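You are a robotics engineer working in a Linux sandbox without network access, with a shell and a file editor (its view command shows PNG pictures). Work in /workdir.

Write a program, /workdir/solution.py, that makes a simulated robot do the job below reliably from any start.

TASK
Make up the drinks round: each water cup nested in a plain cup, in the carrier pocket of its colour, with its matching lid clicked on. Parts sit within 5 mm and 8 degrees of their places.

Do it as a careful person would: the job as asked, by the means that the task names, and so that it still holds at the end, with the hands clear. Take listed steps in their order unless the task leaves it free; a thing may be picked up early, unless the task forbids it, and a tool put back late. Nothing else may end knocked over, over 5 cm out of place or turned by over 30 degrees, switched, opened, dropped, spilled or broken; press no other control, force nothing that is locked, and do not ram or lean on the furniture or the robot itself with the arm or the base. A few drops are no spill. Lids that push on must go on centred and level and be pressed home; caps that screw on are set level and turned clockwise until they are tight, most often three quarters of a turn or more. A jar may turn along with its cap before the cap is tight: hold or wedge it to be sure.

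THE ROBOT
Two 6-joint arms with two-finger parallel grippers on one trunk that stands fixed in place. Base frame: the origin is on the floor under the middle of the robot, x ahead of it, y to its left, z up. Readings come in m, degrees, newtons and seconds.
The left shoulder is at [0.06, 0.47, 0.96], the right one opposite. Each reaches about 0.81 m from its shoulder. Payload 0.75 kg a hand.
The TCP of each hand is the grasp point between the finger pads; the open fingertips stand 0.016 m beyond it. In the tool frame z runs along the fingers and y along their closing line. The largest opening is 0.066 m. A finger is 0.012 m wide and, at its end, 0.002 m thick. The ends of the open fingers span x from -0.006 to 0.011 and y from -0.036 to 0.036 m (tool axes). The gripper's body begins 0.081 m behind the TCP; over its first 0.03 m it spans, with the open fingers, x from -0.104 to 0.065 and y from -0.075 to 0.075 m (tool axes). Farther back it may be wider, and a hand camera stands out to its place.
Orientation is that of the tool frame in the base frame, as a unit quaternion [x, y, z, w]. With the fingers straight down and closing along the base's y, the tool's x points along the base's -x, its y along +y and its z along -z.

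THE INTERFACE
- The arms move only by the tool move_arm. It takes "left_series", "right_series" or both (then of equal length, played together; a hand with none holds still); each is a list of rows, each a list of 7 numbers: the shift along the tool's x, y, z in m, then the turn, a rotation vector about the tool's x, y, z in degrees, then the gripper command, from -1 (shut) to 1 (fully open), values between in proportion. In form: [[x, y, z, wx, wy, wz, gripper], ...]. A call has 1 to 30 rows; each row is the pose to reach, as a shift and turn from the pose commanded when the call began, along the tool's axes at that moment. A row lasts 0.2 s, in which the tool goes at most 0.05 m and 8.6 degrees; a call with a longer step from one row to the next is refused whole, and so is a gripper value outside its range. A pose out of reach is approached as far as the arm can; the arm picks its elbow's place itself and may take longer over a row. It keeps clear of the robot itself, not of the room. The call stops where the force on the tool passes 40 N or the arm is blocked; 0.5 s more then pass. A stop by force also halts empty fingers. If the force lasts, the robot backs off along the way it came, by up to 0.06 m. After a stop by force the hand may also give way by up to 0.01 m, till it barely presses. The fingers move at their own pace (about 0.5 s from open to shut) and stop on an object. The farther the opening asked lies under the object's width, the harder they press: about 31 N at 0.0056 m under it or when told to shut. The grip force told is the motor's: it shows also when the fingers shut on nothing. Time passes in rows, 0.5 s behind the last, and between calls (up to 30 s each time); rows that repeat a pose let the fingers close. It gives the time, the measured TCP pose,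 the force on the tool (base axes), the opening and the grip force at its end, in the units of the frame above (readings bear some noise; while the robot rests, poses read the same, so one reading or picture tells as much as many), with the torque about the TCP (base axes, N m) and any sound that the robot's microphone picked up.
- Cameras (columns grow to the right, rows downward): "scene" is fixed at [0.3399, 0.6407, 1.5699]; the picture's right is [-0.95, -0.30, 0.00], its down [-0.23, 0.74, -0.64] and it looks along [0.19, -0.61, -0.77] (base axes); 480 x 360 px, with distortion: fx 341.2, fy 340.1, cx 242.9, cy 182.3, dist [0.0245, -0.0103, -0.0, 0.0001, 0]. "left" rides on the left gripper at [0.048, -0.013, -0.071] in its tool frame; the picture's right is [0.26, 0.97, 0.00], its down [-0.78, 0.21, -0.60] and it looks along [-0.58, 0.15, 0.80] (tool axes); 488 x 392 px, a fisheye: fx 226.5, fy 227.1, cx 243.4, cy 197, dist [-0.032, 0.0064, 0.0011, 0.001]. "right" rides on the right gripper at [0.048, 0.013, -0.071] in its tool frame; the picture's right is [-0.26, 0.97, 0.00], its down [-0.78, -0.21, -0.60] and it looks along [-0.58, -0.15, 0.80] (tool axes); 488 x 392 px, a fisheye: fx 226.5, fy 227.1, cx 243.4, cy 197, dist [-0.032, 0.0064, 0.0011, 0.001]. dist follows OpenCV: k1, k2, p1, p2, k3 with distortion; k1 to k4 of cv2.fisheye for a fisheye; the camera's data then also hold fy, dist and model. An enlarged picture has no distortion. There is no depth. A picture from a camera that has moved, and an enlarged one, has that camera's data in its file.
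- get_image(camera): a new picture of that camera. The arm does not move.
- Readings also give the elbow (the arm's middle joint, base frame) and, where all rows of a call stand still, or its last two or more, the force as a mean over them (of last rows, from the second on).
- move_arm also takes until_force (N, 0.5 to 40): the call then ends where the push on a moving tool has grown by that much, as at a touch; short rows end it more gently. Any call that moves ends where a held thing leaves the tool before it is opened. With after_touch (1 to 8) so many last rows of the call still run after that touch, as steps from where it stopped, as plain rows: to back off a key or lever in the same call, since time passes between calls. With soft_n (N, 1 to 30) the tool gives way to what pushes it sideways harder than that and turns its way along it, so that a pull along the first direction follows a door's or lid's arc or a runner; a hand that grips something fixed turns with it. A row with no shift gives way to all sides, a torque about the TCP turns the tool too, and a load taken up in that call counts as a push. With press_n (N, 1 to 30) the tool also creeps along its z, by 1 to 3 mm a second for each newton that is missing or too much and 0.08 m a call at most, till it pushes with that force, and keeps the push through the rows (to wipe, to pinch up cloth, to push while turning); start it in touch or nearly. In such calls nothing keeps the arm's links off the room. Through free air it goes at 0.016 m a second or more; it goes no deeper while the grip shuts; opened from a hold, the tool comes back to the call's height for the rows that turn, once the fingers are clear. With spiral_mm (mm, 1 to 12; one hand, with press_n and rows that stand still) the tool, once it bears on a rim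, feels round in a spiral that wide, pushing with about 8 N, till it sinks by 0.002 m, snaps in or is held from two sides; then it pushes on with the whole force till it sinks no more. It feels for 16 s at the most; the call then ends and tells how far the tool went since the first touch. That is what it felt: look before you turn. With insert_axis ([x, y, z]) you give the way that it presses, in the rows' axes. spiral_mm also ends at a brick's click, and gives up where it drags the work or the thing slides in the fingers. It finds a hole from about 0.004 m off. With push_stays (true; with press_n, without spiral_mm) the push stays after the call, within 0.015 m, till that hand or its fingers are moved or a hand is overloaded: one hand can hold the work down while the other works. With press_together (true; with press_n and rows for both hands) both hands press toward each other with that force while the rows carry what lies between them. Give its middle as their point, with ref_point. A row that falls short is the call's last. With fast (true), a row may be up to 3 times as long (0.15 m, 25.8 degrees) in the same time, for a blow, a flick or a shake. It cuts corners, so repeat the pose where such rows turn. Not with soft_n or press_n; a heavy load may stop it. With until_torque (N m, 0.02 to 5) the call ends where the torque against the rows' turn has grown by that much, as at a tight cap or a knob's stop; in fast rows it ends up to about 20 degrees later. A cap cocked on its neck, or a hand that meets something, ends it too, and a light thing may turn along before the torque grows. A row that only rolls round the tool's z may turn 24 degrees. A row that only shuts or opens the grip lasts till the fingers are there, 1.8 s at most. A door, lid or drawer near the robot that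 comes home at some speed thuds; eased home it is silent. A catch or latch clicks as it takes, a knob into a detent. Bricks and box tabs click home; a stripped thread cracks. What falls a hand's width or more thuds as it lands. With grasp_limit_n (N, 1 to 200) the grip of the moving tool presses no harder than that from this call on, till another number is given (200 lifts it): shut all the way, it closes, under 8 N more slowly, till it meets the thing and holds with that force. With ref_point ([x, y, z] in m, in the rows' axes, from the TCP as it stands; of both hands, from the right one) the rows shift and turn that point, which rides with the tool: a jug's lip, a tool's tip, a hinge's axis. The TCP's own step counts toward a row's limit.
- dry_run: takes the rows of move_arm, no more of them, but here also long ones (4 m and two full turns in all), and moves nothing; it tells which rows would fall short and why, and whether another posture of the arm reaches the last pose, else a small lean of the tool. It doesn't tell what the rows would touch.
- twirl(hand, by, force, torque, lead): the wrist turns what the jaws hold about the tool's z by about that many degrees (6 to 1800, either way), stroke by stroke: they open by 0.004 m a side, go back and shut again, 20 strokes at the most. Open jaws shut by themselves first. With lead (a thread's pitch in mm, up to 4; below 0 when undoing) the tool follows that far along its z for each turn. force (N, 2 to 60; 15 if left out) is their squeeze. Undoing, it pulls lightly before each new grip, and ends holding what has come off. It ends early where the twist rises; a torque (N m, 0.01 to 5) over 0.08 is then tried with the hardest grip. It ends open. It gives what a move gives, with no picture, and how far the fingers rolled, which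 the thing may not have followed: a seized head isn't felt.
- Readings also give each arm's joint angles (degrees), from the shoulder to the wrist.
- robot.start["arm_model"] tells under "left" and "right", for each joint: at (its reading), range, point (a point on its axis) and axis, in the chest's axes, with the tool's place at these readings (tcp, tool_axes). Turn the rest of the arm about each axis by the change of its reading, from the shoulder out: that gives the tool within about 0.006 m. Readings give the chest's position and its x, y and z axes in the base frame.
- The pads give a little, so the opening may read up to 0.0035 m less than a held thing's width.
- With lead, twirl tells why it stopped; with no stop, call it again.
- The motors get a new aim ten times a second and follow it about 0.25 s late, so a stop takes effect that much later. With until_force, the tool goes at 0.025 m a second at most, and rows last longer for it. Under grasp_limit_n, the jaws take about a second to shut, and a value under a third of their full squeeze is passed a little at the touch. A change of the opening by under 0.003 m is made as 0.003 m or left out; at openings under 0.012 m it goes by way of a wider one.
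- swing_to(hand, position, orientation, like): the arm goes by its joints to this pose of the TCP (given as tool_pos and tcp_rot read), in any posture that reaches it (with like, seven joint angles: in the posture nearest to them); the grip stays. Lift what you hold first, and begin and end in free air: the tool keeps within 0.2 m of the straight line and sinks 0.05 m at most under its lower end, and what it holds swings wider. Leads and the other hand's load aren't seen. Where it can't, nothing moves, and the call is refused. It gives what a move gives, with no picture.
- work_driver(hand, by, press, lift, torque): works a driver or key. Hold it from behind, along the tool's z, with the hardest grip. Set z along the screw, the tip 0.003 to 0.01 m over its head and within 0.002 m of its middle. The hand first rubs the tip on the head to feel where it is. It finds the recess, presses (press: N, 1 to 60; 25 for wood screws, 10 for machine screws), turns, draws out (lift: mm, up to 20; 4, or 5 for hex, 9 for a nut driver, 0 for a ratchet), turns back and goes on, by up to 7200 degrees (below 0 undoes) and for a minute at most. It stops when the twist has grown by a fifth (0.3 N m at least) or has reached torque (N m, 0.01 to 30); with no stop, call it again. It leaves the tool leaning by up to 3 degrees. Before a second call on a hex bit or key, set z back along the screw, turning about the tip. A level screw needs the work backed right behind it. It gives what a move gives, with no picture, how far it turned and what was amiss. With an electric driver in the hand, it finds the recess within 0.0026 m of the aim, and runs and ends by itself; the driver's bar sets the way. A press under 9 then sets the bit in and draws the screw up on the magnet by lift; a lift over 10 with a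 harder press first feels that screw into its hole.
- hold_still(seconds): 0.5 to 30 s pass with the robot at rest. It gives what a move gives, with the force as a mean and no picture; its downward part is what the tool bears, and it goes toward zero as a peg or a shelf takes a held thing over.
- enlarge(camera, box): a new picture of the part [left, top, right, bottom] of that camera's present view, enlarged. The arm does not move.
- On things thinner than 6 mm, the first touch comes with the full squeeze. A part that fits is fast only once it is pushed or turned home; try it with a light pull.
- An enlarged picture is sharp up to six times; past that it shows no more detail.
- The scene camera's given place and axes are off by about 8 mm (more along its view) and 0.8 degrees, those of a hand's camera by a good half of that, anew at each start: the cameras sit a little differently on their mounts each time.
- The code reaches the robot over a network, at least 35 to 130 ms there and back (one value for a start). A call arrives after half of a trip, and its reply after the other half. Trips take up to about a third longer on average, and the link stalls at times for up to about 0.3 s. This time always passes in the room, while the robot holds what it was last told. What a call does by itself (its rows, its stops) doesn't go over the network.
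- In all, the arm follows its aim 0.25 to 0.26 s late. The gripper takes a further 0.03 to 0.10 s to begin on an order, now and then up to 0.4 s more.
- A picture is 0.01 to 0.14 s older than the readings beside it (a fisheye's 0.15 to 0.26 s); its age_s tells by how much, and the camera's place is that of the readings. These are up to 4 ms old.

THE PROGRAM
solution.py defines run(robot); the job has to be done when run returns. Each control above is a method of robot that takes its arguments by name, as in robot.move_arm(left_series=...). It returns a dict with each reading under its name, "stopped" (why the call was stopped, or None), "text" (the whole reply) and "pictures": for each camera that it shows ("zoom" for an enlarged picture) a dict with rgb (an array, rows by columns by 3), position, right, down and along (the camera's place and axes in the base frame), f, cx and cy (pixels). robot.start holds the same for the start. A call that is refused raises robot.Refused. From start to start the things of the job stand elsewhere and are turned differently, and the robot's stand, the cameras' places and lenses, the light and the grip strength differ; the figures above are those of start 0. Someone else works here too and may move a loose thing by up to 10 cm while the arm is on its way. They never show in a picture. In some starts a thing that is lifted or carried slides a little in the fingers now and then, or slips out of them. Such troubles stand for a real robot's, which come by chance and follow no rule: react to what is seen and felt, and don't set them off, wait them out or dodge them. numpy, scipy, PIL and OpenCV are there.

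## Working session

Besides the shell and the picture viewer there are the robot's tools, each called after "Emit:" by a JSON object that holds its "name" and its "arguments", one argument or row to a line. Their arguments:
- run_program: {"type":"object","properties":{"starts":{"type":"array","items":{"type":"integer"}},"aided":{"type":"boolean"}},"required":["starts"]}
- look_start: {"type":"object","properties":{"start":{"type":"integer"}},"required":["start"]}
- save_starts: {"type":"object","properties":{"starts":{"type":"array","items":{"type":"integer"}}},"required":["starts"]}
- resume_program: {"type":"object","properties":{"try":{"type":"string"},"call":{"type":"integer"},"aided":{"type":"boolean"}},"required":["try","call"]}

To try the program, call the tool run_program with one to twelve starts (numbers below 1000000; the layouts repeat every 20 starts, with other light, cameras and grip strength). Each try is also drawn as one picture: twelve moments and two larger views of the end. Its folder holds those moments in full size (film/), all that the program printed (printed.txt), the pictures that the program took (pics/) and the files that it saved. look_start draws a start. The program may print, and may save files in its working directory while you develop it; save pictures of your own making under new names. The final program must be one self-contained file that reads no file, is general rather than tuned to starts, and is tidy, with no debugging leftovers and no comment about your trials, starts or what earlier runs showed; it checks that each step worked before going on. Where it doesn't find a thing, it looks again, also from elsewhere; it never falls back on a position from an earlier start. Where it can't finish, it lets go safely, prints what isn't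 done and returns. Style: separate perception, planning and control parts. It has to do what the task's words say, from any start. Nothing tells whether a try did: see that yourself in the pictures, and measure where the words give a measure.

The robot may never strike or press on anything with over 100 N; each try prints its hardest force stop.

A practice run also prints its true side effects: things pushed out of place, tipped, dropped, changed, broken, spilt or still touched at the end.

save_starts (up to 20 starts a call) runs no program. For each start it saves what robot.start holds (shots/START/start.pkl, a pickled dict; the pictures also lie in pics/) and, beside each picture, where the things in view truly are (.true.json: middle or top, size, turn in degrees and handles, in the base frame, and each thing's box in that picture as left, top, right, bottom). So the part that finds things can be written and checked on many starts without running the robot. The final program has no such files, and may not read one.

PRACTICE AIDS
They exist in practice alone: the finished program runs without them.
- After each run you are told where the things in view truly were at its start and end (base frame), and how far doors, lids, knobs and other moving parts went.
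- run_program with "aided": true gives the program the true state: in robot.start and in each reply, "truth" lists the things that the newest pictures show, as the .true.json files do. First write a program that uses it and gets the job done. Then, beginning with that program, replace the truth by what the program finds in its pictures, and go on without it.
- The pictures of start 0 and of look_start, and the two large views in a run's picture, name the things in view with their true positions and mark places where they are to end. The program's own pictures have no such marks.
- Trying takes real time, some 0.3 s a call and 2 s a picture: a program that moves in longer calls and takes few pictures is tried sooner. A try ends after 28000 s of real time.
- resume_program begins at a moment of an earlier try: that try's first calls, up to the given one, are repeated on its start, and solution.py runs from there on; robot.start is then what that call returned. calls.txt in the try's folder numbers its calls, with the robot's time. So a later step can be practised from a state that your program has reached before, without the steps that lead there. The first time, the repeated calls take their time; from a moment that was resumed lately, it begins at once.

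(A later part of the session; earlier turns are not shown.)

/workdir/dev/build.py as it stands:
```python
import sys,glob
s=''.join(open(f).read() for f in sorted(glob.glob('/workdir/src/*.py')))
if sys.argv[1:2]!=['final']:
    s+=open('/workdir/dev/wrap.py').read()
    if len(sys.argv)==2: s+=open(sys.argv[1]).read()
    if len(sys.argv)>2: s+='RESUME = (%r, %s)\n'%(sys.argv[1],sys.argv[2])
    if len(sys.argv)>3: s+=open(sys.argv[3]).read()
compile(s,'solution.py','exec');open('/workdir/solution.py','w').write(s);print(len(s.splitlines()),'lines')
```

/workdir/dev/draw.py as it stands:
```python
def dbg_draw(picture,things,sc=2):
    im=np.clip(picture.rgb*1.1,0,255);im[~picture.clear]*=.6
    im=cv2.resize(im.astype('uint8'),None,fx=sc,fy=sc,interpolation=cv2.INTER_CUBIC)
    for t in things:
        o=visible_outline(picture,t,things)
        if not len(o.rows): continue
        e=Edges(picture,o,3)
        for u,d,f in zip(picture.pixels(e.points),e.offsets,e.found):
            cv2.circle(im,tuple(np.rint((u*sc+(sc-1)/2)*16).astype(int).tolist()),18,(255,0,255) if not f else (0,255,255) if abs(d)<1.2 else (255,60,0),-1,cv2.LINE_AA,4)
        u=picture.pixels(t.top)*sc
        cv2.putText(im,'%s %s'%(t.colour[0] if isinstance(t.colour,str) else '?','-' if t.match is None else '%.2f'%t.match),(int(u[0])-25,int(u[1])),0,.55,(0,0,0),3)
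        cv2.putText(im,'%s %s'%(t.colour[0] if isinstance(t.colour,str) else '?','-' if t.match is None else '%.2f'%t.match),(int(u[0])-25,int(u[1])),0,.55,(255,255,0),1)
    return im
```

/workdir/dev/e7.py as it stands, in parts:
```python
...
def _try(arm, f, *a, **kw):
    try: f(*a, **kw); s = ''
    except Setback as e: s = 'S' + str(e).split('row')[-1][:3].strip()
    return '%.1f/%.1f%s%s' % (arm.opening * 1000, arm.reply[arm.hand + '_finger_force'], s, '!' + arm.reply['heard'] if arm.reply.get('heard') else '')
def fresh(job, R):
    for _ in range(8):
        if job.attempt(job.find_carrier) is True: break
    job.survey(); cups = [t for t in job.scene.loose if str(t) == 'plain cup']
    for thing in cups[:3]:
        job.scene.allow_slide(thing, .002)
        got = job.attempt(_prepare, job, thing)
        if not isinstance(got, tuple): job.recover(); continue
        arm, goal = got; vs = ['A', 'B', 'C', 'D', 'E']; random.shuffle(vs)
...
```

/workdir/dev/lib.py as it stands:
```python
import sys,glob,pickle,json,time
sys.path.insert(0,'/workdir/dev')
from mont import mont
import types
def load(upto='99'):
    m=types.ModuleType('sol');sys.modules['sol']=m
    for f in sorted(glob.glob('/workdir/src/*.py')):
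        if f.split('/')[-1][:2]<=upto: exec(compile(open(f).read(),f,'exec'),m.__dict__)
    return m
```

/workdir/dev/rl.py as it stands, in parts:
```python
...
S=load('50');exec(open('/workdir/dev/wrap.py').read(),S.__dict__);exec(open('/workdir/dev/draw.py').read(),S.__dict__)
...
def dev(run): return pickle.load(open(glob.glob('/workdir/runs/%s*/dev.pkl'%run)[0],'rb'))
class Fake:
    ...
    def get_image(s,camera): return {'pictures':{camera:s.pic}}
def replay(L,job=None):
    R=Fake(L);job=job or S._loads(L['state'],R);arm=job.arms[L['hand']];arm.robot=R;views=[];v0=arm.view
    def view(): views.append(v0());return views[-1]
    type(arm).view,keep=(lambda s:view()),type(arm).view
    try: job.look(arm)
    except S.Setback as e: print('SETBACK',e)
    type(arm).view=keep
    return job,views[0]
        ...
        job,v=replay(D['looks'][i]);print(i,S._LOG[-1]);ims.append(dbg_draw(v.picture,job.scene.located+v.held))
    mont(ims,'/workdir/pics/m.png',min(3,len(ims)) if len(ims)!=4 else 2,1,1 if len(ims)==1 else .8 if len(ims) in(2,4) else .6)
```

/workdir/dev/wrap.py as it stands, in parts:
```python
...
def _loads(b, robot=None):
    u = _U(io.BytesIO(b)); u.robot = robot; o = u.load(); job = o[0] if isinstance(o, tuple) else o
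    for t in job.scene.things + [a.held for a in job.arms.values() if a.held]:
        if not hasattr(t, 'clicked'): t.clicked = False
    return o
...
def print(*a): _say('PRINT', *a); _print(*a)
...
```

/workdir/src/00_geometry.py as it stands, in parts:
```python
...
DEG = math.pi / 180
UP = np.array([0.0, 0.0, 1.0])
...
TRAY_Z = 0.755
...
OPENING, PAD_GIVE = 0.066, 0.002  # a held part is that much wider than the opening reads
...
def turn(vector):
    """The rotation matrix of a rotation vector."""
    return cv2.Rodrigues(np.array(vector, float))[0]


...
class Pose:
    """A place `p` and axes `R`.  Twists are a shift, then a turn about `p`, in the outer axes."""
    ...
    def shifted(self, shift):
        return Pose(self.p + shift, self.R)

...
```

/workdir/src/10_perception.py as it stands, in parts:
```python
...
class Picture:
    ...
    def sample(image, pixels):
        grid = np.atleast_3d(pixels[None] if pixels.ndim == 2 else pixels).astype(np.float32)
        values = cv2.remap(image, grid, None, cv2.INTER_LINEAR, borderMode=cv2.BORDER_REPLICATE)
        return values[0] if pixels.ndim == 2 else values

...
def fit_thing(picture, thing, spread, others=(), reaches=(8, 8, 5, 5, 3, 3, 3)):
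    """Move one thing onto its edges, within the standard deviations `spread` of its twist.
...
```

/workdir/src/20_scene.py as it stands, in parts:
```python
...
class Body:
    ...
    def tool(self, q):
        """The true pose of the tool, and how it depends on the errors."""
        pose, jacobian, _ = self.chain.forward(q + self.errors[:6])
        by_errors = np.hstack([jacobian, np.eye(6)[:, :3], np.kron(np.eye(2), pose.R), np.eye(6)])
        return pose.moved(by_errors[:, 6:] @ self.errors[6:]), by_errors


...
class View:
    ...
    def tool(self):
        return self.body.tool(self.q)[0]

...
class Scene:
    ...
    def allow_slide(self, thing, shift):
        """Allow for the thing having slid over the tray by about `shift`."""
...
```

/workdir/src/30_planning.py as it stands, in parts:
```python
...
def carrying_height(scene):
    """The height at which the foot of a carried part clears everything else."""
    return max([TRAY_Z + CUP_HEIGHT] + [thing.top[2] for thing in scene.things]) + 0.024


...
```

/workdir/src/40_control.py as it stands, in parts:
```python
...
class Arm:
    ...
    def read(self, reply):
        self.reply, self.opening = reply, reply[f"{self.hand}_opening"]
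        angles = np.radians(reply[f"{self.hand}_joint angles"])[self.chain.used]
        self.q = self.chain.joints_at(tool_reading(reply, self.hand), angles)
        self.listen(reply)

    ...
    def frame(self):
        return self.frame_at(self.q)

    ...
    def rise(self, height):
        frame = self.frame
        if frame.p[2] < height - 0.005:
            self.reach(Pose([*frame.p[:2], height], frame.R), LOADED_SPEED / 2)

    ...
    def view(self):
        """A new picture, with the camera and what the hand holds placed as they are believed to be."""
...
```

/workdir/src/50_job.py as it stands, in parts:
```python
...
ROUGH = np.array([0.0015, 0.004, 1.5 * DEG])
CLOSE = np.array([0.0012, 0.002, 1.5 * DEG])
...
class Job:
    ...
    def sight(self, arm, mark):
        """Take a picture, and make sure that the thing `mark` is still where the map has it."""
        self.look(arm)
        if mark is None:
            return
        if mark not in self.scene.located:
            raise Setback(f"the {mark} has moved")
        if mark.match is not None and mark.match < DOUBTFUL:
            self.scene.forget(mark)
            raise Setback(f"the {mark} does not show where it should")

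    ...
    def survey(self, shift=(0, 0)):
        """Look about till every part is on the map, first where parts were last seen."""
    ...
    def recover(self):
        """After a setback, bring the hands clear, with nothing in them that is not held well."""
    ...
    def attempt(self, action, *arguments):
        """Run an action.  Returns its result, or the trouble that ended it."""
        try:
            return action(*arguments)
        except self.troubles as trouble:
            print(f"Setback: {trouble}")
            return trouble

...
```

```bash
cd /workdir/dev; export OMP_NUM_THREADS=1; python3 - <<'EOF'
from rl import *
for run in ('018_start26','018_start10','018_start0'):
    D=dev(run);C=[c for c in D['calls'] if c[1]!='get_image'];print(run)
    for a,b,c in zip(C,C[1:],C[2:]):
        if b[3].get('stopped'):
            h='left' if 'left_series' in b[2] else 'right'
            def cup(r):
                p=np.array(r[h+'_tool_pos']);t=min((t for t in r['truth'] if t['name']=='plain cup'),key=lambda t:np.linalg.norm(np.array(t['centre'])-p));return t['centre'],t['tilt']
            print('  ',b[0],np.round((np.array(b[3][h+'_tool_pos'])-a[3][h+'_tool_pos'])*1000,1),'op',b[3][h+'_opening'],c[3][h+'_finger_force'],cup(a[3]),cup(b[3]),cup(c[3]))
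EOF
```

```text
018_start26
   23 [ 0.1 -0.8  0. ] op 0.0515 0.7 ([0.52, 0.08, 0.786], 0) ([0.521, 0.081, 0.786], 0) ([0.523, 0.079, 0.837], 1)
   32 [0.1 0.3 0.2] op 0.057 0.5 ([0.52, 0.08, 0.786], 0) ([0.521, 0.082, 0.786], 1) ([0.522, 0.079, 0.838], 2)
   42 [ 0.2 -1.   0.5] op 0.0564 0.5 ([0.52, 0.081, 0.786], 0) ([0.519, 0.079, 0.786], 0) ([0.523, 0.078, 0.838], 2)
   52 [ 0.  -0.8  0.4] op 0.0568 0.0 ([0.52, 0.081, 0.786], 0) ([0.519, 0.079, 0.786], 0) ([0.525, 0.076, 0.786], 0)
   69 [ 0.2 -0.2  0.3] op 0.0547 1.6 ([0.31, 0.17, 0.786], 0) ([0.31, 0.17, 0.786], 0) ([0.313, 0.166, 0.833], 1)
   79 [ 0.1 -0.2  0.3] op 0.0563 0.5 ([0.31, 0.17, 0.786], 0) ([0.31, 0.169, 0.786], 0) ([0.312, 0.167, 0.832], 1)
   89 [ 0.1 -0.1  0.2] op 0.0536 0.1 ([0.309, 0.17, 0.786], 0) ([0.31, 0.17, 0.786], 1) ([0.314, 0.167, 0.786], 0)
   107 [0.1 0.1 0. ] op 0.0559 1.7 ([0.397, 0.13, 0.786], 0) ([0.398, 0.13, 0.786], 0) ([0.401, 0.127, 0.837], 1)
   117 [-0.2  0.2  0.1] op 0.0547 1.9 ([0.397, 0.129, 0.786], 0) ([0.397, 0.13, 0.786], 0) ([0.401, 0.126, 0.836], 1)
   127 [0.6 0.2 0.7] op 0.0544 2.2 ([0.397, 0.128, 0.786], 0) ([0.398, 0.129, 0.786], 0) ([0.402, 0.124, 0.836], 1)
   137 [-0.4 -0.4  0.3] op 0.0547 1.4 ([0.397, 0.128, 0.786], 0) ([0.398, 0.127, 0.786], 0) ([0.402, 0.124, 0.837], 1)
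   149 [-0.4 -0.5  0.2] op 0.0524 1.0 ([0.4, 0.127, 0.786], 0) ([0.399, 0.126, 0.786], 1) ([0.402, 0.125, 0.835], 1)
018_start10
   23 [ 0.2  0.8 -0.2] op 0.0562 0.8 ([0.523, 0.138, 0.786], 0) ([0.523, 0.139, 0.786], 1) ([0.527, 0.135, 0.839], 2)
   33 [-0.1 -1.5  0.5] op 0.0544 1.5 ([0.522, 0.137, 0.786], 0) ([0.522, 0.137, 0.786], 0) ([0.525, 0.135, 0.837], 1)
   44 [1.  1.1 0.1] op 0.0544 0.0 ([0.521, 0.136, 0.786], 0) ([0.523, 0.137, 0.786], 0) ([0.526, 0.134, 0.786], 0)
   62 [0.2 0.4 0.1] op 0.0544 1.7 ([0.587, 0.279, 0.786], 0) ([0.587, 0.279, 0.786], 0) ([0.59, 0.278, 0.838], 1)
   83 [-0.1 -0.4  0.1] op 0.0533 0.1 ([0.586, 0.282, 0.786], 0) ([0.585, 0.28, 0.786], 0) ([0.59, 0.28, 0.786], 0)
   106 [0.1 0.  0.2] op 0.0558 0.6 ([0.617, 0.132, 0.786], 0) ([0.617, 0.132, 0.786], 0) ([0.623, 0.128, 0.847], 2)
   118 [ 0.   1.3 -0.5] op 0.0562 0.7 ([0.619, 0.131, 0.786], 0) ([0.619, 0.132, 0.786], 0) ([0.624, 0.127, 0.844], 2)
   129 [0.1 0.  0.2] op 0.0526 0.6 ([0.619, 0.13, 0.786], 0) ([0.619, 0.13, 0.786], 0) ([0.623, 0.127, 0.845], 2)
   139 [-0.6  0.1 -0.8] op 0.0551 0.5 ([0.62, 0.129, 0.786], 0) ([0.62, 0.129, 0.786], 0) ([0.626, 0.124, 0.84], 2)
   150 [-0.1  0.2  0. ] op 0.0547 1.2 ([0.623, 0.127, 0.786], 0) ([0.624, 0.128, 0.786], 0) ([0.626, 0.125, 0.844], 2)
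018_start0
   23 [0.3 0.  0.4] op 0.0544 1.8 ([0.642, 0.281, 0.786], 0) ([0.642, 0.281, 0.786], 1) ([0.644, 0.28, 0.84], 2)
   37 [-0.1  0.2  0.1] op 0.0548 1.5 ([0.641, 0.28, 0.786], 0) ([0.641, 0.281, 0.786], 1) ([0.644, 0.28, 0.843], 1)
   47 [-0.1  0.1  0.3] op 0.0558 1.0 ([0.642, 0.279, 0.786], 0) ([0.643, 0.279, 0.786], 0) ([0.646, 0.278, 0.841], 2)
   59 [ 1.1 -0.3  0.4] op 0.0509 0.5 ([0.644, 0.277, 0.786], 0) ([0.645, 0.276, 0.786], 0) ([0.648, 0.276, 0.842], 1)
   69 [1.2 0.  2.5] op 0.055 1.3 ([0.646, 0.276, 0.786], 0) ([0.647, 0.276, 0.788], 0) ([0.65, 0.275, 0.838], 1)
   84 [ 0.2 -0.2  0.2] op 0.0544 1.0 ([0.404, 0.285, 0.786], 0) ([0.404, 0.285, 0.786], 0) ([0.407, 0.282, 0.831], 1)
   94 [0.2 0.2 0. ] op 0.0553 1.4 ([0.404, 0.285, 0.786], 0) ([0.404, 0.285, 0.786], 0) ([0.407, 0.284, 0.832], 1)
   103 [-0.4  0.2  0. ] op 0.0548 1.4 ([0.403, 0.284, 0.786], 0) ([0.403, 0.285, 0.786], 0) ([0.408, 0.282, 0.834], 1)
   124 [ 0.2 -0.2  0.2] op 0.0558 0.5 ([0.401, 0.286, 0.786], 0) ([0.401, 0.285, 0.786], 0) ([0.404, 0.285, 0.833], 1)
   138 [-0.2 -0.4 -0.1] op 0.0564 0.0 ([0.441, 0.38, 0.786], 0) ([0.44, 0.378, 0.786], 0) ([0.444, 0.377, 0.786], 0)
```

```bash
cd /workdir/dev; export OMP_NUM_THREADS=1; cat > z5.py <<'EOF'
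from rl import *
import copy
for run in sys.argv[1:]:
  D=dev(run);print(run)
  for i,L in enumerate(D['looks']):
    if i<5: continue
    job,v=replay(L);arm=job.arms[L['hand']]
    cups=[t for t in job.scene.things if str(t)=='plain cup' and np.linalg.norm((t.top-v.tool.p))<.04]
    for t in cups:
        c=copy.deepcopy(t);c.squeeze=0;c.pinch=c.pose.R.T@v.tool.R[:,1];c.pose=Pose([*c.pose.p[:2],TRAY_Z],c.pose.R)
        m=fit_thing(v.picture,c,np.r_[.003,.003,.0005,.3*DEG,.3*DEG,.001],[o for o in job.scene.things if o is not t])
        print(' #%d %.3f/%.2f'%(L['n'],c.squeeze,m),end='')
  print()
EOF
python3 z5.py 018_start26 018_start10 018_start0 018_start29 | grep -v SETB
```

```text
018_start26
 #19 -0.002/0.93 #21 -0.015/0.84 #31 -0.014/0.90 #40 -0.012/0.83 #50 -0.015/0.91 #65 -0.003/1.00 #67 -0.007/1.00 #77 -0.007/0.99 #87 -0.008/0.99 #104 -0.003/0.99 #106 -0.007/0.98 #115 -0.008/0.99 #125 -0.007/0.97 #135 -0.006/1.00 #145 -0.005/0.98 #147 -0.009/0.99
018_start10
 #20 -0.005/1.00 #22 -0.008/0.99 #31 -0.008/1.00 #42 -0.008/0.99 #58 -0.005/1.00 #60 -0.010/0.95 #71 -0.008/0.98 #81 -0.009/0.97 #101 -0.005/0.99 #104 -0.013/0.89 #114 -0.014/0.86 #116 -0.014/0.90 #127 -0.013/0.90 #137 -0.005/0.87 #147 -0.007/0.91 #149 -0.007/0.92
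018_start0
 #19 -0.003/0.88 #21 -0.005/0.82 #35 -0.006/0.83 #45 -0.007/0.86 #55 -0.010/0.92 #57 -0.008/0.83 #68 -0.009/0.85 #80 -0.004/1.00 #82 -0.010/1.00 #92 -0.008/0.99 #102 -0.009/0.98 #111 -0.007/0.99 #120 -0.005/0.99 #122 -0.007/0.98 #135 -0.004/0.98 #137 -0.007/0.98
018_start29
 #31 -0.001/0.99 #33 -0.009/0.93 #43 -0.011/0.86 #54 -0.009/0.89 #64 -0.010/0.91 #67 -0.009/0.87 #79 -0.008/0.89 #92 -0.001/1.00 #94 -0.006/0.99 #110 -0.000/0.98 #112 -0.002/0.98 #124 -0.002/1.00 #126 -0.005/0.99 #136 -0.004/0.99 #146 -0.001/0.99 #156 -0.003/0.99
```

```bash
cd /workdir/dev; export OMP_NUM_THREADS=1; cat > z6.py <<'EOF'
from rl import *
import copy
ims=[]
for run in sys.argv[1:]:
  D=dev(run);log=open(glob.glob('/workdir/runs/%s*/log.txt'%run)[0]).read().split('\n')
  for k,l in enumerate(log):
    if 'has moved' in l:
        n=[int(x.split()[0][1:]) for x in log[:k] if 'LOOK' in x][-1];L=[L for L in D['looks'] if L['n']==n][0]
        j0=S._loads(L['state'],Fake(L));arm=j0.arms[L['hand']];t=min((t for t in j0.scene.things if str(t)=='plain cup'),key=lambda t:np.linalg.norm(t.pose.p-arm.frame.p))
        job,v=replay(L);best=[]
        for sq in (0,.05,.1):
          for dx in (-.005,0,.005):
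            for dy in (-.005,0,.005):
                c=copy.deepcopy(t);c.squeeze=sq;c.pinch=c.pose.R.T@v.tool.R[:,1];c.pose=Pose([c.pose.p[0]+dx,c.pose.p[1]+dy,TRAY_Z],c.pose.R)
                m=fit_thing(v.picture,c,np.r_[.005,.005,.0005,.3*DEG,.3*DEG,.001],[],(16,12,8,8,5,3,3));best.append((round(m,2),round(c.squeeze,3)))
        print(run,n,max(best));ims.append(np.clip(v.picture.rgb,0,255).astype(np.uint8)[100:330,90:400])
cv2.imwrite('/workdir/pics/m.png',np.vstack([np.hstack(ims[:3]),np.hstack(ims[3:6])])[...,::-1])
EOF
python3 z6.py 018_start26 018_start10 018_start0 018_start29 | grep -v SETB
```

```text
018_start26 60 (0.31, np.float64(-0.024))
018_start26 99 (0.49, np.float64(0.082))
018_start10 53 (0.32, np.float64(-0.023))
018_start10 95 (0.23, np.float64(-0.011))
018_start0 146 (0.48, np.float64(-0.018))
018_start29 105 (0.39, np.float64(-0.038))
```

View /workdir/pics/m.png

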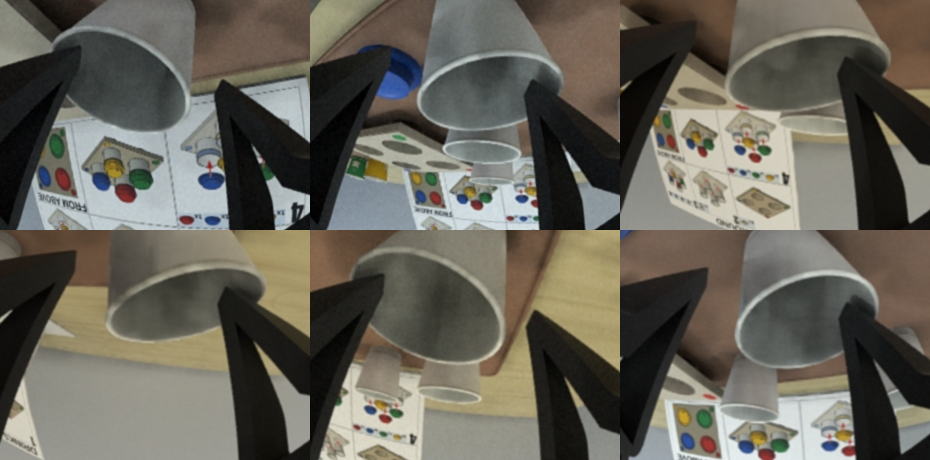

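```bash
cd /workdir/dev; export OMP_NUM_THREADS=1; cat > z7.py <<'EOF'
from rl import *
import copy,collections
for run in sys.argv[1:]:
  D=dev(run);res=collections.defaultdict(list)
  for i,L in enumerate(D['looks']):
    if i<5: continue
    job,v=replay(L)
    for t in job.scene.things:
        if str(t)=='plain cup' and np.linalg.norm(t.top-v.picture.pose.p)<.22 and (t.match or 0)>.5:
            out=[]
            for a in range(0,180,45):
                c=copy.deepcopy(t);c.squeeze=0;c.pinch=turn(UP*(a*DEG-c.pose.yaw))[:,0];c.pose=Pose([*c.pose.p[:2],TRAY_Z],c.pose.R)
                m=fit_thing(v.picture,c,np.r_[.003,.003,.0003,.3*DEG,.3*DEG,.001],[o for o in job.scene.things if o is not t]);out.append(c.squeeze)
            res[tuple(np.round(t.pose.p[:2]/.05).astype(int).tolist())].append('#%d:%.0f'%(L['n'],1000*max(out)))
  print(run)
  for k,r in res.items(): print('  ',k,*r)
EOF
python3 z7.py 018_start26 018_start10 018_start29 | grep -v SETB
```

```text
018_start26
   (11, 1) #17:1 #19:3 #21:33 #50:26 #106:7 #115:6 #125:5 #135:5 #145:5 #147:5
   (10, 1) #31:32 #40:40
   (6, 3) #63:4 #65:7 #67:12 #77:12 #87:13
   (8, 2) #63:-2 #65:6 #67:6 #77:6 #87:3 #99:6 #102:2 #104:3 #106:6 #115:7 #125:5 #135:3 #145:2 #147:7
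   (10, 5) #102:0 #104:3 #106:5 #115:5 #125:4 #135:4 #145:4 #147:3
018_start10
   (10, 3) #17:4 #20:6 #22:10 #31:10 #42:9
   (12, 6) #17:10 #20:12 #22:3 #31:2 #42:2 #53:1 #56:1 #58:2 #60:11 #71:8 #81:10
   (12, 3) #17:-3 #20:4 #22:6 #31:5 #42:5 #53:6 #58:2 #60:2 #98:-2 #101:1 #104:21 #114:19 #116:17 #127:16 #137:10 #147:16 #149:16
018_start29
   (11, 3) #29:2 #31:5 #33:14 #43:19 #54:20 #64:23 #67:19 #79:11
   (11, 6) #29:1 #31:8 #33:6 #43:6 #54:6 #64:5 #67:7 #79:6 #92:2
   (8, 5) #90:2 #92:2 #94:4 #110:-2 #112:3 #124:5 #126:3 #136:2 #146:5 #156:5
   (6, 6) #108:-1 #110:3 #112:3 #124:4 #126:8 #136:7 #146:5 #156:6
```

```bash
cd /workdir/dev; python3 - <<'EOF'
s=open('e7.py').read()
s=s[:s.index('def fresh')]+'''import copy
def _dent(job, arm, thing):
    v = arm.view(); c = copy.deepcopy(thing); c.squeeze = 0; c.pinch = c.pose.R.T @ v.tool.R[:, 1]; c.pose = Pose([*c.pose.p[:2], TRAY_Z], c.pose.R)
    m = fit_thing(v.picture, c, np.r_[.003, .003, .0005, .3 * DEG, .3 * DEG, .001], [o for o in job.scene.things if o is not thing])
    return c.squeeze * 61, m
def fresh(job, R):
    for _ in range(8):
        if job.attempt(job.find_carrier) is True: break
    job.survey(); cups = [t for t in job.scene.loose if str(t) == 'plain cup']; res = []
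    for thing, (ask, lim) in zip(cups, random.sample(CONFIGS, 4)):
        job.scene.allow_slide(thing, .002)
        got = job.attempt(_prepare, job, thing)
        if not isinstance(got, tuple): job.recover(); continue
        arm, goal = got; line = []
        for rep in range(9):
            job.scene.allow_slide(thing, .002)
            if job.attempt(job.steer, arm, thing, goal, 0, 1.5 * CLOSE): break
            d, m = _dent(job, arm, thing); line.append('[%.1f]' % d)
            if d > 1 or rep == 8: break
            g = goal(); a = _try(arm, arm.set_fingers, ask / 1000, lim)
            b = _try(arm, arm.reach, g.shifted(.04 * UP), .06)
            if not arm.in_step: _try(arm, arm.resync)
            z = min((t for t in arm.reply['truth'] if t['name'] == 'plain cup'), key=lambda t: np.linalg.norm(np.array(t['centre']) - arm.frame.p))['centre'][2] if 0 else None
            r = R.get_image(camera=arm.hand); z = min((t for t in r['truth'] if t['name'] == 'plain cup'), key=lambda t: np.linalg.norm(np.array(t['centre'][:2]) - arm.frame.p[:2]))['centre'][2]
            if z < .795: line.append('%s,%s LOST' % (a, b))
            else: line.append('%s,%s' % (a, b)); _try(arm, arm.settle, g, ROUGH * [2, .6, 1])
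            _try(arm, arm.set_fingers, OPENING)
        res.append('%s %s ' % (ask, lim) + ' '.join(line)); open('res.txt', 'w').write('\\n'.join(res) + '\\n')
        arm.rise(carrying_height(job.scene))
CONFIGS = [(55, 10), (55, 7), (54, 10), (54, 7)]
'''
open('e8.py','w').write(s)
EOF
python3 build.py e8.py
```

```text
1964 lines
```

Emit:
{"name": "run_program", "arguments": {
  "starts": [26,29,10,0,12,37,22,19],
  "aided": true
}}

```text
start 26: the program ran to its end; ended at 480 s after 352 calls; force stops 0; side effects: none; picture: runs/019_start26/film.png
truly, at the start (base frame, m): cup carrier middle [0.49, -0.069, 0.771], turned -89.0 degrees; plain cup middle [0.52, 0.08, 0.786], turned -142.0 degrees; water cup middle [0.404, -0.375, 0.786], turned -89.0 degrees; plain cup middle [0.477, 0.27, 0.786], turned -93.0 degrees; water cup middle [0.318, -0.367, 0.786], turned 80.0 degrees; plain cup middle [0.397, 0.13, 0.786], turned -89.0 degrees; water cup middle [0.582, -0.385, 0.786], turned -45.0 degrees; plain cup middle [0.31, 0.17, 0.786], turned 94.0 degrees; water cup middle [0.568, -0.258, 0.786], turned -124.0 degrees; cup lid middle [0.337, -0.116, 0.763], turned -89.0 degrees; cup lid middle [0.335, 0.064, 0.763], turned -89.0 degrees; cup lid middle [0.424, -0.261, 0.763], turned 43.0 degrees; cup lid middle [0.336, -0.026, 0.763], turned -89.0 degrees; drinks tray middle [0.445, -0.07, 0.754], turned -89.0 degrees; drinks leaflet middle [0.726, -0.039, 0.883], turned -89.0 degrees
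truly, at the end (base frame, m): cup carrier middle [0.49, -0.069, 0.771], turned -89.0 degrees; plain cup middle [0.527, 0.075, 0.786], turned -142.0 degrees; water cup middle [0.404, -0.375, 0.786], turned -89.0 degrees; plain cup middle [0.487, 0.26, 0.786], turned -91.0 degrees; water cup middle [0.318, -0.367, 0.786], turned 80.0 degrees; plain cup middle [0.409, 0.117, 0.786], turned -89.0 degrees; water cup middle [0.582, -0.385, 0.786], turned -45.0 degrees; plain cup middle [0.308, 0.171, 0.786], turned 93.0 degrees; water cup middle [0.568, -0.258, 0.786], turned -124.0 degrees; cup lid middle [0.337, -0.116, 0.763], turned -89.0 degrees; cup lid middle [0.335, 0.064, 0.763], turned -89.0 degrees; cup lid middle [0.424, -0.261, 0.763], turned 43.0 degrees; cup lid middle [0.336, -0.026, 0.763], turned -89.0 degrees; drinks tray middle [0.445, -0.07, 0.754], turned -89.0 degrees; drinks leaflet middle [0.726, -0.039, 0.883], turned -89.0 degrees
calls 352 looks 59 robot time 480.1 wall 669

start 29: the program ran to its end; ended at 411 s after 289 calls; force stops 0; side effects: none; picture: runs/019_start29/film.png
truly, at the start (base frame, m): cup carrier middle [0.496, 0.0, 0.771], turned -89.0 degrees; plain cup middle [0.556, 0.155, 0.786], turned 44.0 degrees; water cup middle [0.325, -0.249, 0.786], turned -165.0 degrees; plain cup middle [0.554, 0.301, 0.786], turned -19.0 degrees; water cup middle [0.409, -0.201, 0.786], turned -89.0 degrees; plain cup middle [0.422, 0.229, 0.786], turned 93.0 degrees; water cup middle [0.548, -0.278, 0.786], turned -16.0 degrees; plain cup middle [0.324, 0.304, 0.786], turned -147.0 degrees; water cup middle [0.506, -0.167, 0.786], turned -5.0 degrees; cup lid middle [0.343, -0.047, 0.763], turned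 -89.0 degrees; cup lid middle [0.34, 0.133, 0.763], turned -89.0 degrees; cup lid middle [0.345, -0.137, 0.763], turned -89.0 degrees; cup lid middle [0.342, 0.043, 0.763], turned -89.0 degrees; drinks tray middle [0.451, -0.001, 0.754], turned -89.0 degrees
truly, at the end (base frame, m): cup carrier middle [0.496, 0.0, 0.771], turned -89.0 degrees; plain cup middle [0.566, 0.148, 0.786], turned 49.0 degrees; water cup middle [0.325, -0.249, 0.786], turned -165.0 degrees; plain cup middle [0.542, 0.215, 0.786], turned -21.0 degrees; water cup middle [0.409, -0.201, 0.786], turned -89.0 degrees; plain cup middle [0.431, 0.222, 0.786], turned 95.0 degrees; water cup middle [0.548, -0.278, 0.786], turned -16.0 degrees; plain cup middle [0.329, 0.303, 0.786], turned -146.0 degrees; water cup middle [0.506, -0.167, 0.786], turned -5.0 degrees; cup lid middle [0.343, -0.047, 0.763], turned -89.0 degrees; cup lid middle [0.34, 0.133, 0.763], turned -89.0 degrees; cup lid middle [0.345, -0.137, 0.763], turned -89.0 degrees; cup lid middle [0.342, 0.043, 0.763], turned -89.0 degrees; drinks leaflet middle [0.76, 0.099, 0.883], turned -92.0 degrees; drinks tray middle [0.451, -0.001, 0.754], turned -89.0 degrees
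Setback: the plain cup has moved
calls 289 looks 51 robot time 410.9 wall 511

start 10: the program ran to its end; ended at 518 s after 358 calls; force stops 0; side effects: none; picture: runs/019_start10/film.png
truly, at the start (base frame, m): cup carrier middle [0.586, -0.052, 0.771], turned -88.0 degrees; plain cup middle [0.617, 0.132, 0.786], turned -89.0 degrees; water cup middle [0.495, -0.341, 0.786], turned 129.0 degrees; plain cup middle [0.587, 0.279, 0.786], turned 46.0 degrees; water cup middle [0.54, -0.228, 0.786], turned 109.0 degrees; plain cup middle [0.523, 0.138, 0.786], turned -107.0 degrees; water cup middle [0.591, -0.35, 0.786], turned -116.0 degrees; plain cup middle [0.473, 0.285, 0.786], turned 90.0 degrees; water cup middle [0.654, -0.249, 0.786], turned -105.0 degrees; cup lid middle [0.435, -0.103, 0.763], turned -88.0 degrees; cup lid middle [0.415, 0.182, 0.763], turned -4.0 degrees; cup lid middle [0.439, -0.193, 0.763], turned -88.0 degrees; cup lid middle [0.432, -0.013, 0.763], turned -88.0 degrees; drinks tray middle [0.541, -0.054, 0.754], turned -88.0 degrees
truly, at the end (base frame, m): cup carrier middle [0.586, -0.052, 0.771], turned -88.0 degrees; plain cup middle [0.62, 0.133, 0.786], turned -88.0 degrees; water cup middle [0.495, -0.341, 0.786], turned 129.0 degrees; plain cup middle [0.585, 0.281, 0.786], turned 44.0 degrees; water cup middle [0.54, -0.228, 0.786], turned 109.0 degrees; plain cup middle [0.521, 0.136, 0.786], turned -107.0 degrees; water cup middle [0.591, -0.35, 0.786], turned -116.0 degrees; plain cup middle [0.475, 0.286, 0.786], turned 89.0 degrees; water cup middle [0.654, -0.249, 0.786], turned -105.0 degrees; cup lid middle [0.435, -0.103, 0.763], turned -88.0 degrees; cup lid middle [0.415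, 0.182, 0.763], turned -4.0 degrees; cup lid middle [0.439, -0.193, 0.763], turned -88.0 degrees; cup lid middle [0.432, -0.013, 0.763], turned -88.0 degrees; drinks tray middle [0.541, -0.054, 0.754], turned -88.0 degrees
calls 358 looks 59 robot time 518.2 wall 677

start 0: the program ran to its end; ended at 494 s after 355 calls; force stops 0; side effects: none; picture: runs/019_start0/film.png
truly, at the start (base frame, m): cup carrier middle [0.579, 0.005, 0.771], turned -87.0 degrees; plain cup middle [0.642, 0.281, 0.786], turned -171.0 degrees; water cup middle [0.526, -0.237, 0.786], turned 39.0 degrees; plain cup middle [0.577, 0.372, 0.786], turned -165.0 degrees; water cup middle [0.412, -0.281, 0.786], turned 9.0 degrees; plain cup middle [0.404, 0.285, 0.786], turned 178.0 degrees; water cup middle [0.641, -0.276, 0.786], turned 31.0 degrees; plain cup middle [0.441, 0.38, 0.786], turned -153.0 degrees; water cup middle [0.616, -0.162, 0.786], turned -177.0 degrees; cup lid middle [0.512, 0.167, 0.763], turned -91.0 degrees; cup lid middle [0.423, 0.193, 0.763], turned -89.0 degrees; cup lid middle [0.428, -0.077, 0.763], turned -89.0 degrees; cup lid middle [0.425, 0.103, 0.763], turned -89.0 degrees; drinks tray middle [0.534, 0.06, 0.754], turned -89.0 degrees
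truly, at the end (base frame, m): cup carrier middle [0.579, 0.005, 0.771], turned -87.0 degrees; plain cup middle [0.648, 0.281, 0.786], turned -168.0 degrees; water cup middle [0.526, -0.237, 0.786], turned 39.0 degrees; plain cup middle [0.569, 0.372, 0.786], turned -164.0 degrees; water cup middle [0.412, -0.281, 0.786], turned 9.0 degrees; plain cup middle [0.412, 0.282, 0.786], turned -180.0 degrees; water cup middle [0.641, -0.276, 0.786], turned 31.0 degrees; plain cup middle [0.435, 0.376, 0.786], turned -149.0 degrees; water cup middle [0.616, -0.162, 0.786], turned -177.0 degrees; cup lid middle [0.512, 0.167, 0.763], turned -91.0 degrees; cup lid middle [0.423, 0.193, 0.763], turned -89.0 degrees; cup lid middle [0.428, -0.077, 0.763], turned -89.0 degrees; cup lid middle [0.425, 0.103, 0.763], turned -89.0 degrees; drinks tray middle [0.533, 0.06, 0.754], turned -89.0 degrees; drinks leaflet middle [0.827, 0.114, 0.883], turned -90.0 degrees
calls 355 looks 56 robot time 493.5 wall 664

start 12: the program ran to its end; ended at 290 s after 208 calls; force stops 0; side effects: none; picture: runs/019_start12/film.png
truly, at the start (base frame, m): cup carrier middle [0.488, 0.05, 0.771], turned -174.0 degrees; plain cup middle [0.522, 0.255, 0.786], turned 108.0 degrees; water cup middle [0.347, -0.252, 0.786], turned 41.0 degrees; plain cup middle [0.422, 0.335, 0.786], turned -14.0 degrees; water cup middle [0.397, -0.164, 0.786], turned -91.0 degrees; plain cup middle [0.402, 0.236, 0.786], turned -91.0 degrees; water cup middle [0.574, -0.266, 0.786], turned 138.0 degrees; plain cup middle [0.336, 0.316, 0.786], turned -84.0 degrees; water cup middle [0.528, -0.139, 0.786], turned 46.0 degrees; cup lid middle [0.336, -0.008, 0.763], turned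 -91.0 degrees; cup lid middle [0.338, 0.172, 0.763], turned -91.0 degrees; cup lid middle [0.335, -0.098, 0.763], turned -91.0 degrees; cup lid middle [0.337, 0.082, 0.763], turned -91.0 degrees; drinks tray middle [0.444, 0.036, 0.754], turned -91.0 degrees
truly, at the end (base frame, m): cup carrier middle [0.488, 0.05, 0.771], turned -174.0 degrees; plain cup middle [0.53, 0.253, 0.786], turned 110.0 degrees; water cup middle [0.347, -0.252, 0.786], turned 41.0 degrees; plain cup middle [0.427, 0.333, 0.786], turned -14.0 degrees; water cup middle [0.397, -0.164, 0.786], turned -91.0 degrees; plain cup middle [0.422, 0.187, 0.786], turned -95.0 degrees; water cup middle [0.574, -0.266, 0.786], turned 138.0 degrees; plain cup middle [0.336, 0.315, 0.786], turned -84.0 degrees; water cup middle [0.528, -0.139, 0.786], turned 46.0 degrees; cup lid middle [0.336, -0.008, 0.763], turned -91.0 degrees; cup lid middle [0.338, 0.172, 0.763], turned -91.0 degrees; cup lid middle [0.335, -0.098, 0.763], turned -91.0 degrees; cup lid middle [0.337, 0.082, 0.763], turned -91.0 degrees; drinks tray middle [0.444, 0.036, 0.754], turned -91.0 degrees; drinks leaflet middle [0.771, 0.066, 0.883], turned -96.0 degrees
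Setback: the plain cup has moved
calls 208 looks 38 robot time 289.6 wall 348

start 37: the program ran to its end; ended at 501 s after 352 calls; force stops 0; side effects: none; picture: runs/019_start37/film.png
truly, at the start (base frame, m): cup carrier middle [0.491, 0.035, 0.771], turned -89.0 degrees; plain cup middle [0.552, 0.247, 0.786], turned -14.0 degrees; water cup middle [0.333, -0.281, 0.786], turned 79.0 degrees; plain cup middle [0.573, 0.373, 0.786], turned -40.0 degrees; water cup middle [0.405, -0.167, 0.786], turned -89.0 degrees; plain cup middle [0.444, 0.202, 0.786], turned -178.0 degrees; water cup middle [0.435, -0.302, 0.786], turned -178.0 degrees; plain cup middle [0.324, 0.256, 0.786], turned 46.0 degrees; water cup middle [0.562, -0.137, 0.786], turned -122.0 degrees; cup lid middle [0.339, -0.013, 0.763], turned -89.0 degrees; cup lid middle [0.327, 0.358, 0.763], turned 5.0 degrees; cup lid middle [0.341, -0.103, 0.763], turned -89.0 degrees; cup lid middle [0.337, 0.077, 0.763], turned -89.0 degrees; drinks tray middle [0.446, 0.034, 0.754], turned -89.0 degrees
truly, at the end (base frame, m): cup carrier middle [0.491, 0.035, 0.771], turned -89.0 degrees; plain cup middle [0.56, 0.244, 0.786], turned -14.0 degrees; water cup middle [0.333, -0.281, 0.786], turned 79.0 degrees; plain cup middle [0.561, 0.37, 0.786], turned -41.0 degrees; water cup middle [0.405, -0.167, 0.786], turned -89.0 degrees; plain cup middle [0.455, 0.192, 0.786], turned -175.0 degrees; water cup middle [0.435, -0.302, 0.786], turned -178.0 degrees; plain cup middle [0.334, 0.253, 0.786], turned 44.0 degrees; water cup middle [0.562, -0.137, 0.786], turned -122.0 degrees; cup lid middle [0.339, -0.013, 0.763], turned -89.0 degrees; cup lid middle [0.327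, 0.358, 0.763], turned 5.0 degrees; cup lid middle [0.341, -0.103, 0.763], turned -89.0 degrees; cup lid middle [0.337, 0.077, 0.763], turned -89.0 degrees; drinks leaflet middle [0.746, 0.118, 0.883], turned -90.0 degrees; drinks tray middle [0.446, 0.034, 0.754], turned -89.0 degrees
calls 352 looks 57 robot time 500.6 wall 648

start 22: the program ran to its end; ended at 380 s after 268 calls; force stops 0; side effects: none; picture: runs/019_start22/film.png
truly, at the start (base frame, m): cup carrier middle [0.476, -0.055, 0.771], turned -90.0 degrees; plain cup middle [0.526, 0.097, 0.786], turned 154.0 degrees; water cup middle [0.367, -0.342, 0.786], turned 7.0 degrees; plain cup middle [0.504, 0.25, 0.786], turned -90.0 degrees; water cup middle [0.387, -0.256, 0.786], turned -90.0 degrees; plain cup middle [0.297, 0.21, 0.786], turned -8.0 degrees; water cup middle [0.495, -0.394, 0.786], turned -112.0 degrees; plain cup middle [0.412, 0.253, 0.786], turned 134.0 degrees; water cup middle [0.549, -0.259, 0.786], turned 127.0 degrees; cup lid middle [0.319, 0.098, 0.763], turned 48.0 degrees; cup lid middle [0.424, 0.13, 0.763], turned 179.0 degrees; cup lid middle [0.323, -0.191, 0.763], turned -90.0 degrees; cup lid middle [0.322, -0.011, 0.763], turned -90.0 degrees; drinks tray middle [0.431, -0.055, 0.754], turned -90.0 degrees
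truly, at the end (base frame, m): cup carrier middle [0.476, -0.055, 0.771], turned -90.0 degrees; plain cup middle [0.53, 0.089, 0.786], turned 151.0 degrees; water cup middle [0.367, -0.342, 0.786], turned 7.0 degrees; plain cup middle [0.51, 0.247, 0.786], turned -89.0 degrees; water cup middle [0.387, -0.256, 0.786], turned -90.0 degrees; plain cup middle [0.331, 0.269, 0.786], turned -15.0 degrees; water cup middle [0.495, -0.394, 0.786], turned -112.0 degrees; plain cup middle [0.416, 0.25, 0.786], turned 136.0 degrees; water cup middle [0.549, -0.259, 0.786], turned 127.0 degrees; cup lid middle [0.319, 0.098, 0.763], turned 48.0 degrees; cup lid middle [0.424, 0.13, 0.763], turned 179.0 degrees; cup lid middle [0.323, -0.191, 0.763], turned -90.0 degrees; cup lid middle [0.322, -0.011, 0.763], turned -90.0 degrees; drinks tray middle [0.431, -0.055, 0.754], turned -90.0 degrees; drinks leaflet middle [0.763, -0.014, 0.883], turned -97.0 degrees
Setback: the plain cup has moved
calls 268 looks 43 robot time 379.5 wall 470

start 19: the program ran to its end; ended at 503 s after 355 calls; force stops 0; side effects: none; picture: runs/019_start19/film.png
truly, at the start (base frame, m): cup carrier middle [0.548, 0.06, 0.771], turned -90.0 degrees; plain cup middle [0.609, 0.286, 0.786], turned 116.0 degrees; water cup middle [0.517, -0.277, 0.786], turned 95.0 degrees; plain cup middle [0.372, 0.278, 0.786], turned -100.0 degrees; water cup middle [0.369, -0.266, 0.786], turned 5.0 degrees; plain cup middle [0.615, 0.398, 0.786], turned -16.0 degrees; water cup middle [0.626, -0.267, 0.786], turned -110.0 degrees; plain cup middle [0.462, 0.388, 0.786], turned -18.0 degrees; water cup middle [0.595, -0.182, 0.786], turned 86.0 degrees; cup lid middle [0.395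, 0.015, 0.763], turned -90.0 degrees; cup lid middle [0.395, 0.195, 0.763], turned -90.0 degrees; cup lid middle [0.468, -0.135, 0.763], turned -92.0 degrees; cup lid middle [0.395, 0.105, 0.763], turned -90.0 degrees; drinks tray middle [0.503, 0.06, 0.754], turned -90.0 degrees
truly, at the end (base frame, m): cup carrier middle [0.548, 0.06, 0.771], turned -90.0 degrees; plain cup middle [0.607, 0.286, 0.786], turned 116.0 degrees; water cup middle [0.517, -0.277, 0.786], turned 95.0 degrees; plain cup middle [0.357, 0.269, 0.788], turned -98.0 degrees; water cup middle [0.369, -0.266, 0.786], turned 5.0 degrees; plain cup middle [0.628, 0.398, 0.786], turned -16.0 degrees; water cup middle [0.626, -0.267, 0.786], turned -110.0 degrees; plain cup middle [0.469, 0.387, 0.786], turned -19.0 degrees; water cup middle [0.595, -0.182, 0.786], turned 86.0 degrees; cup lid middle [0.395, 0.015, 0.763], turned -90.0 degrees; cup lid middle [0.395, 0.195, 0.763], turned -90.0 degrees; cup lid middle [0.468, -0.135, 0.763], turned -92.0 degrees; cup lid middle [0.395, 0.105, 0.763], turned -90.0 degrees; drinks leaflet middle [0.816, 0.124, 0.883], turned -92.0 degrees; drinks tray middle [0.503, 0.06, 0.754], turned -90.0 degrees
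calls 355 looks 61 robot time 503.3 wall 671
```

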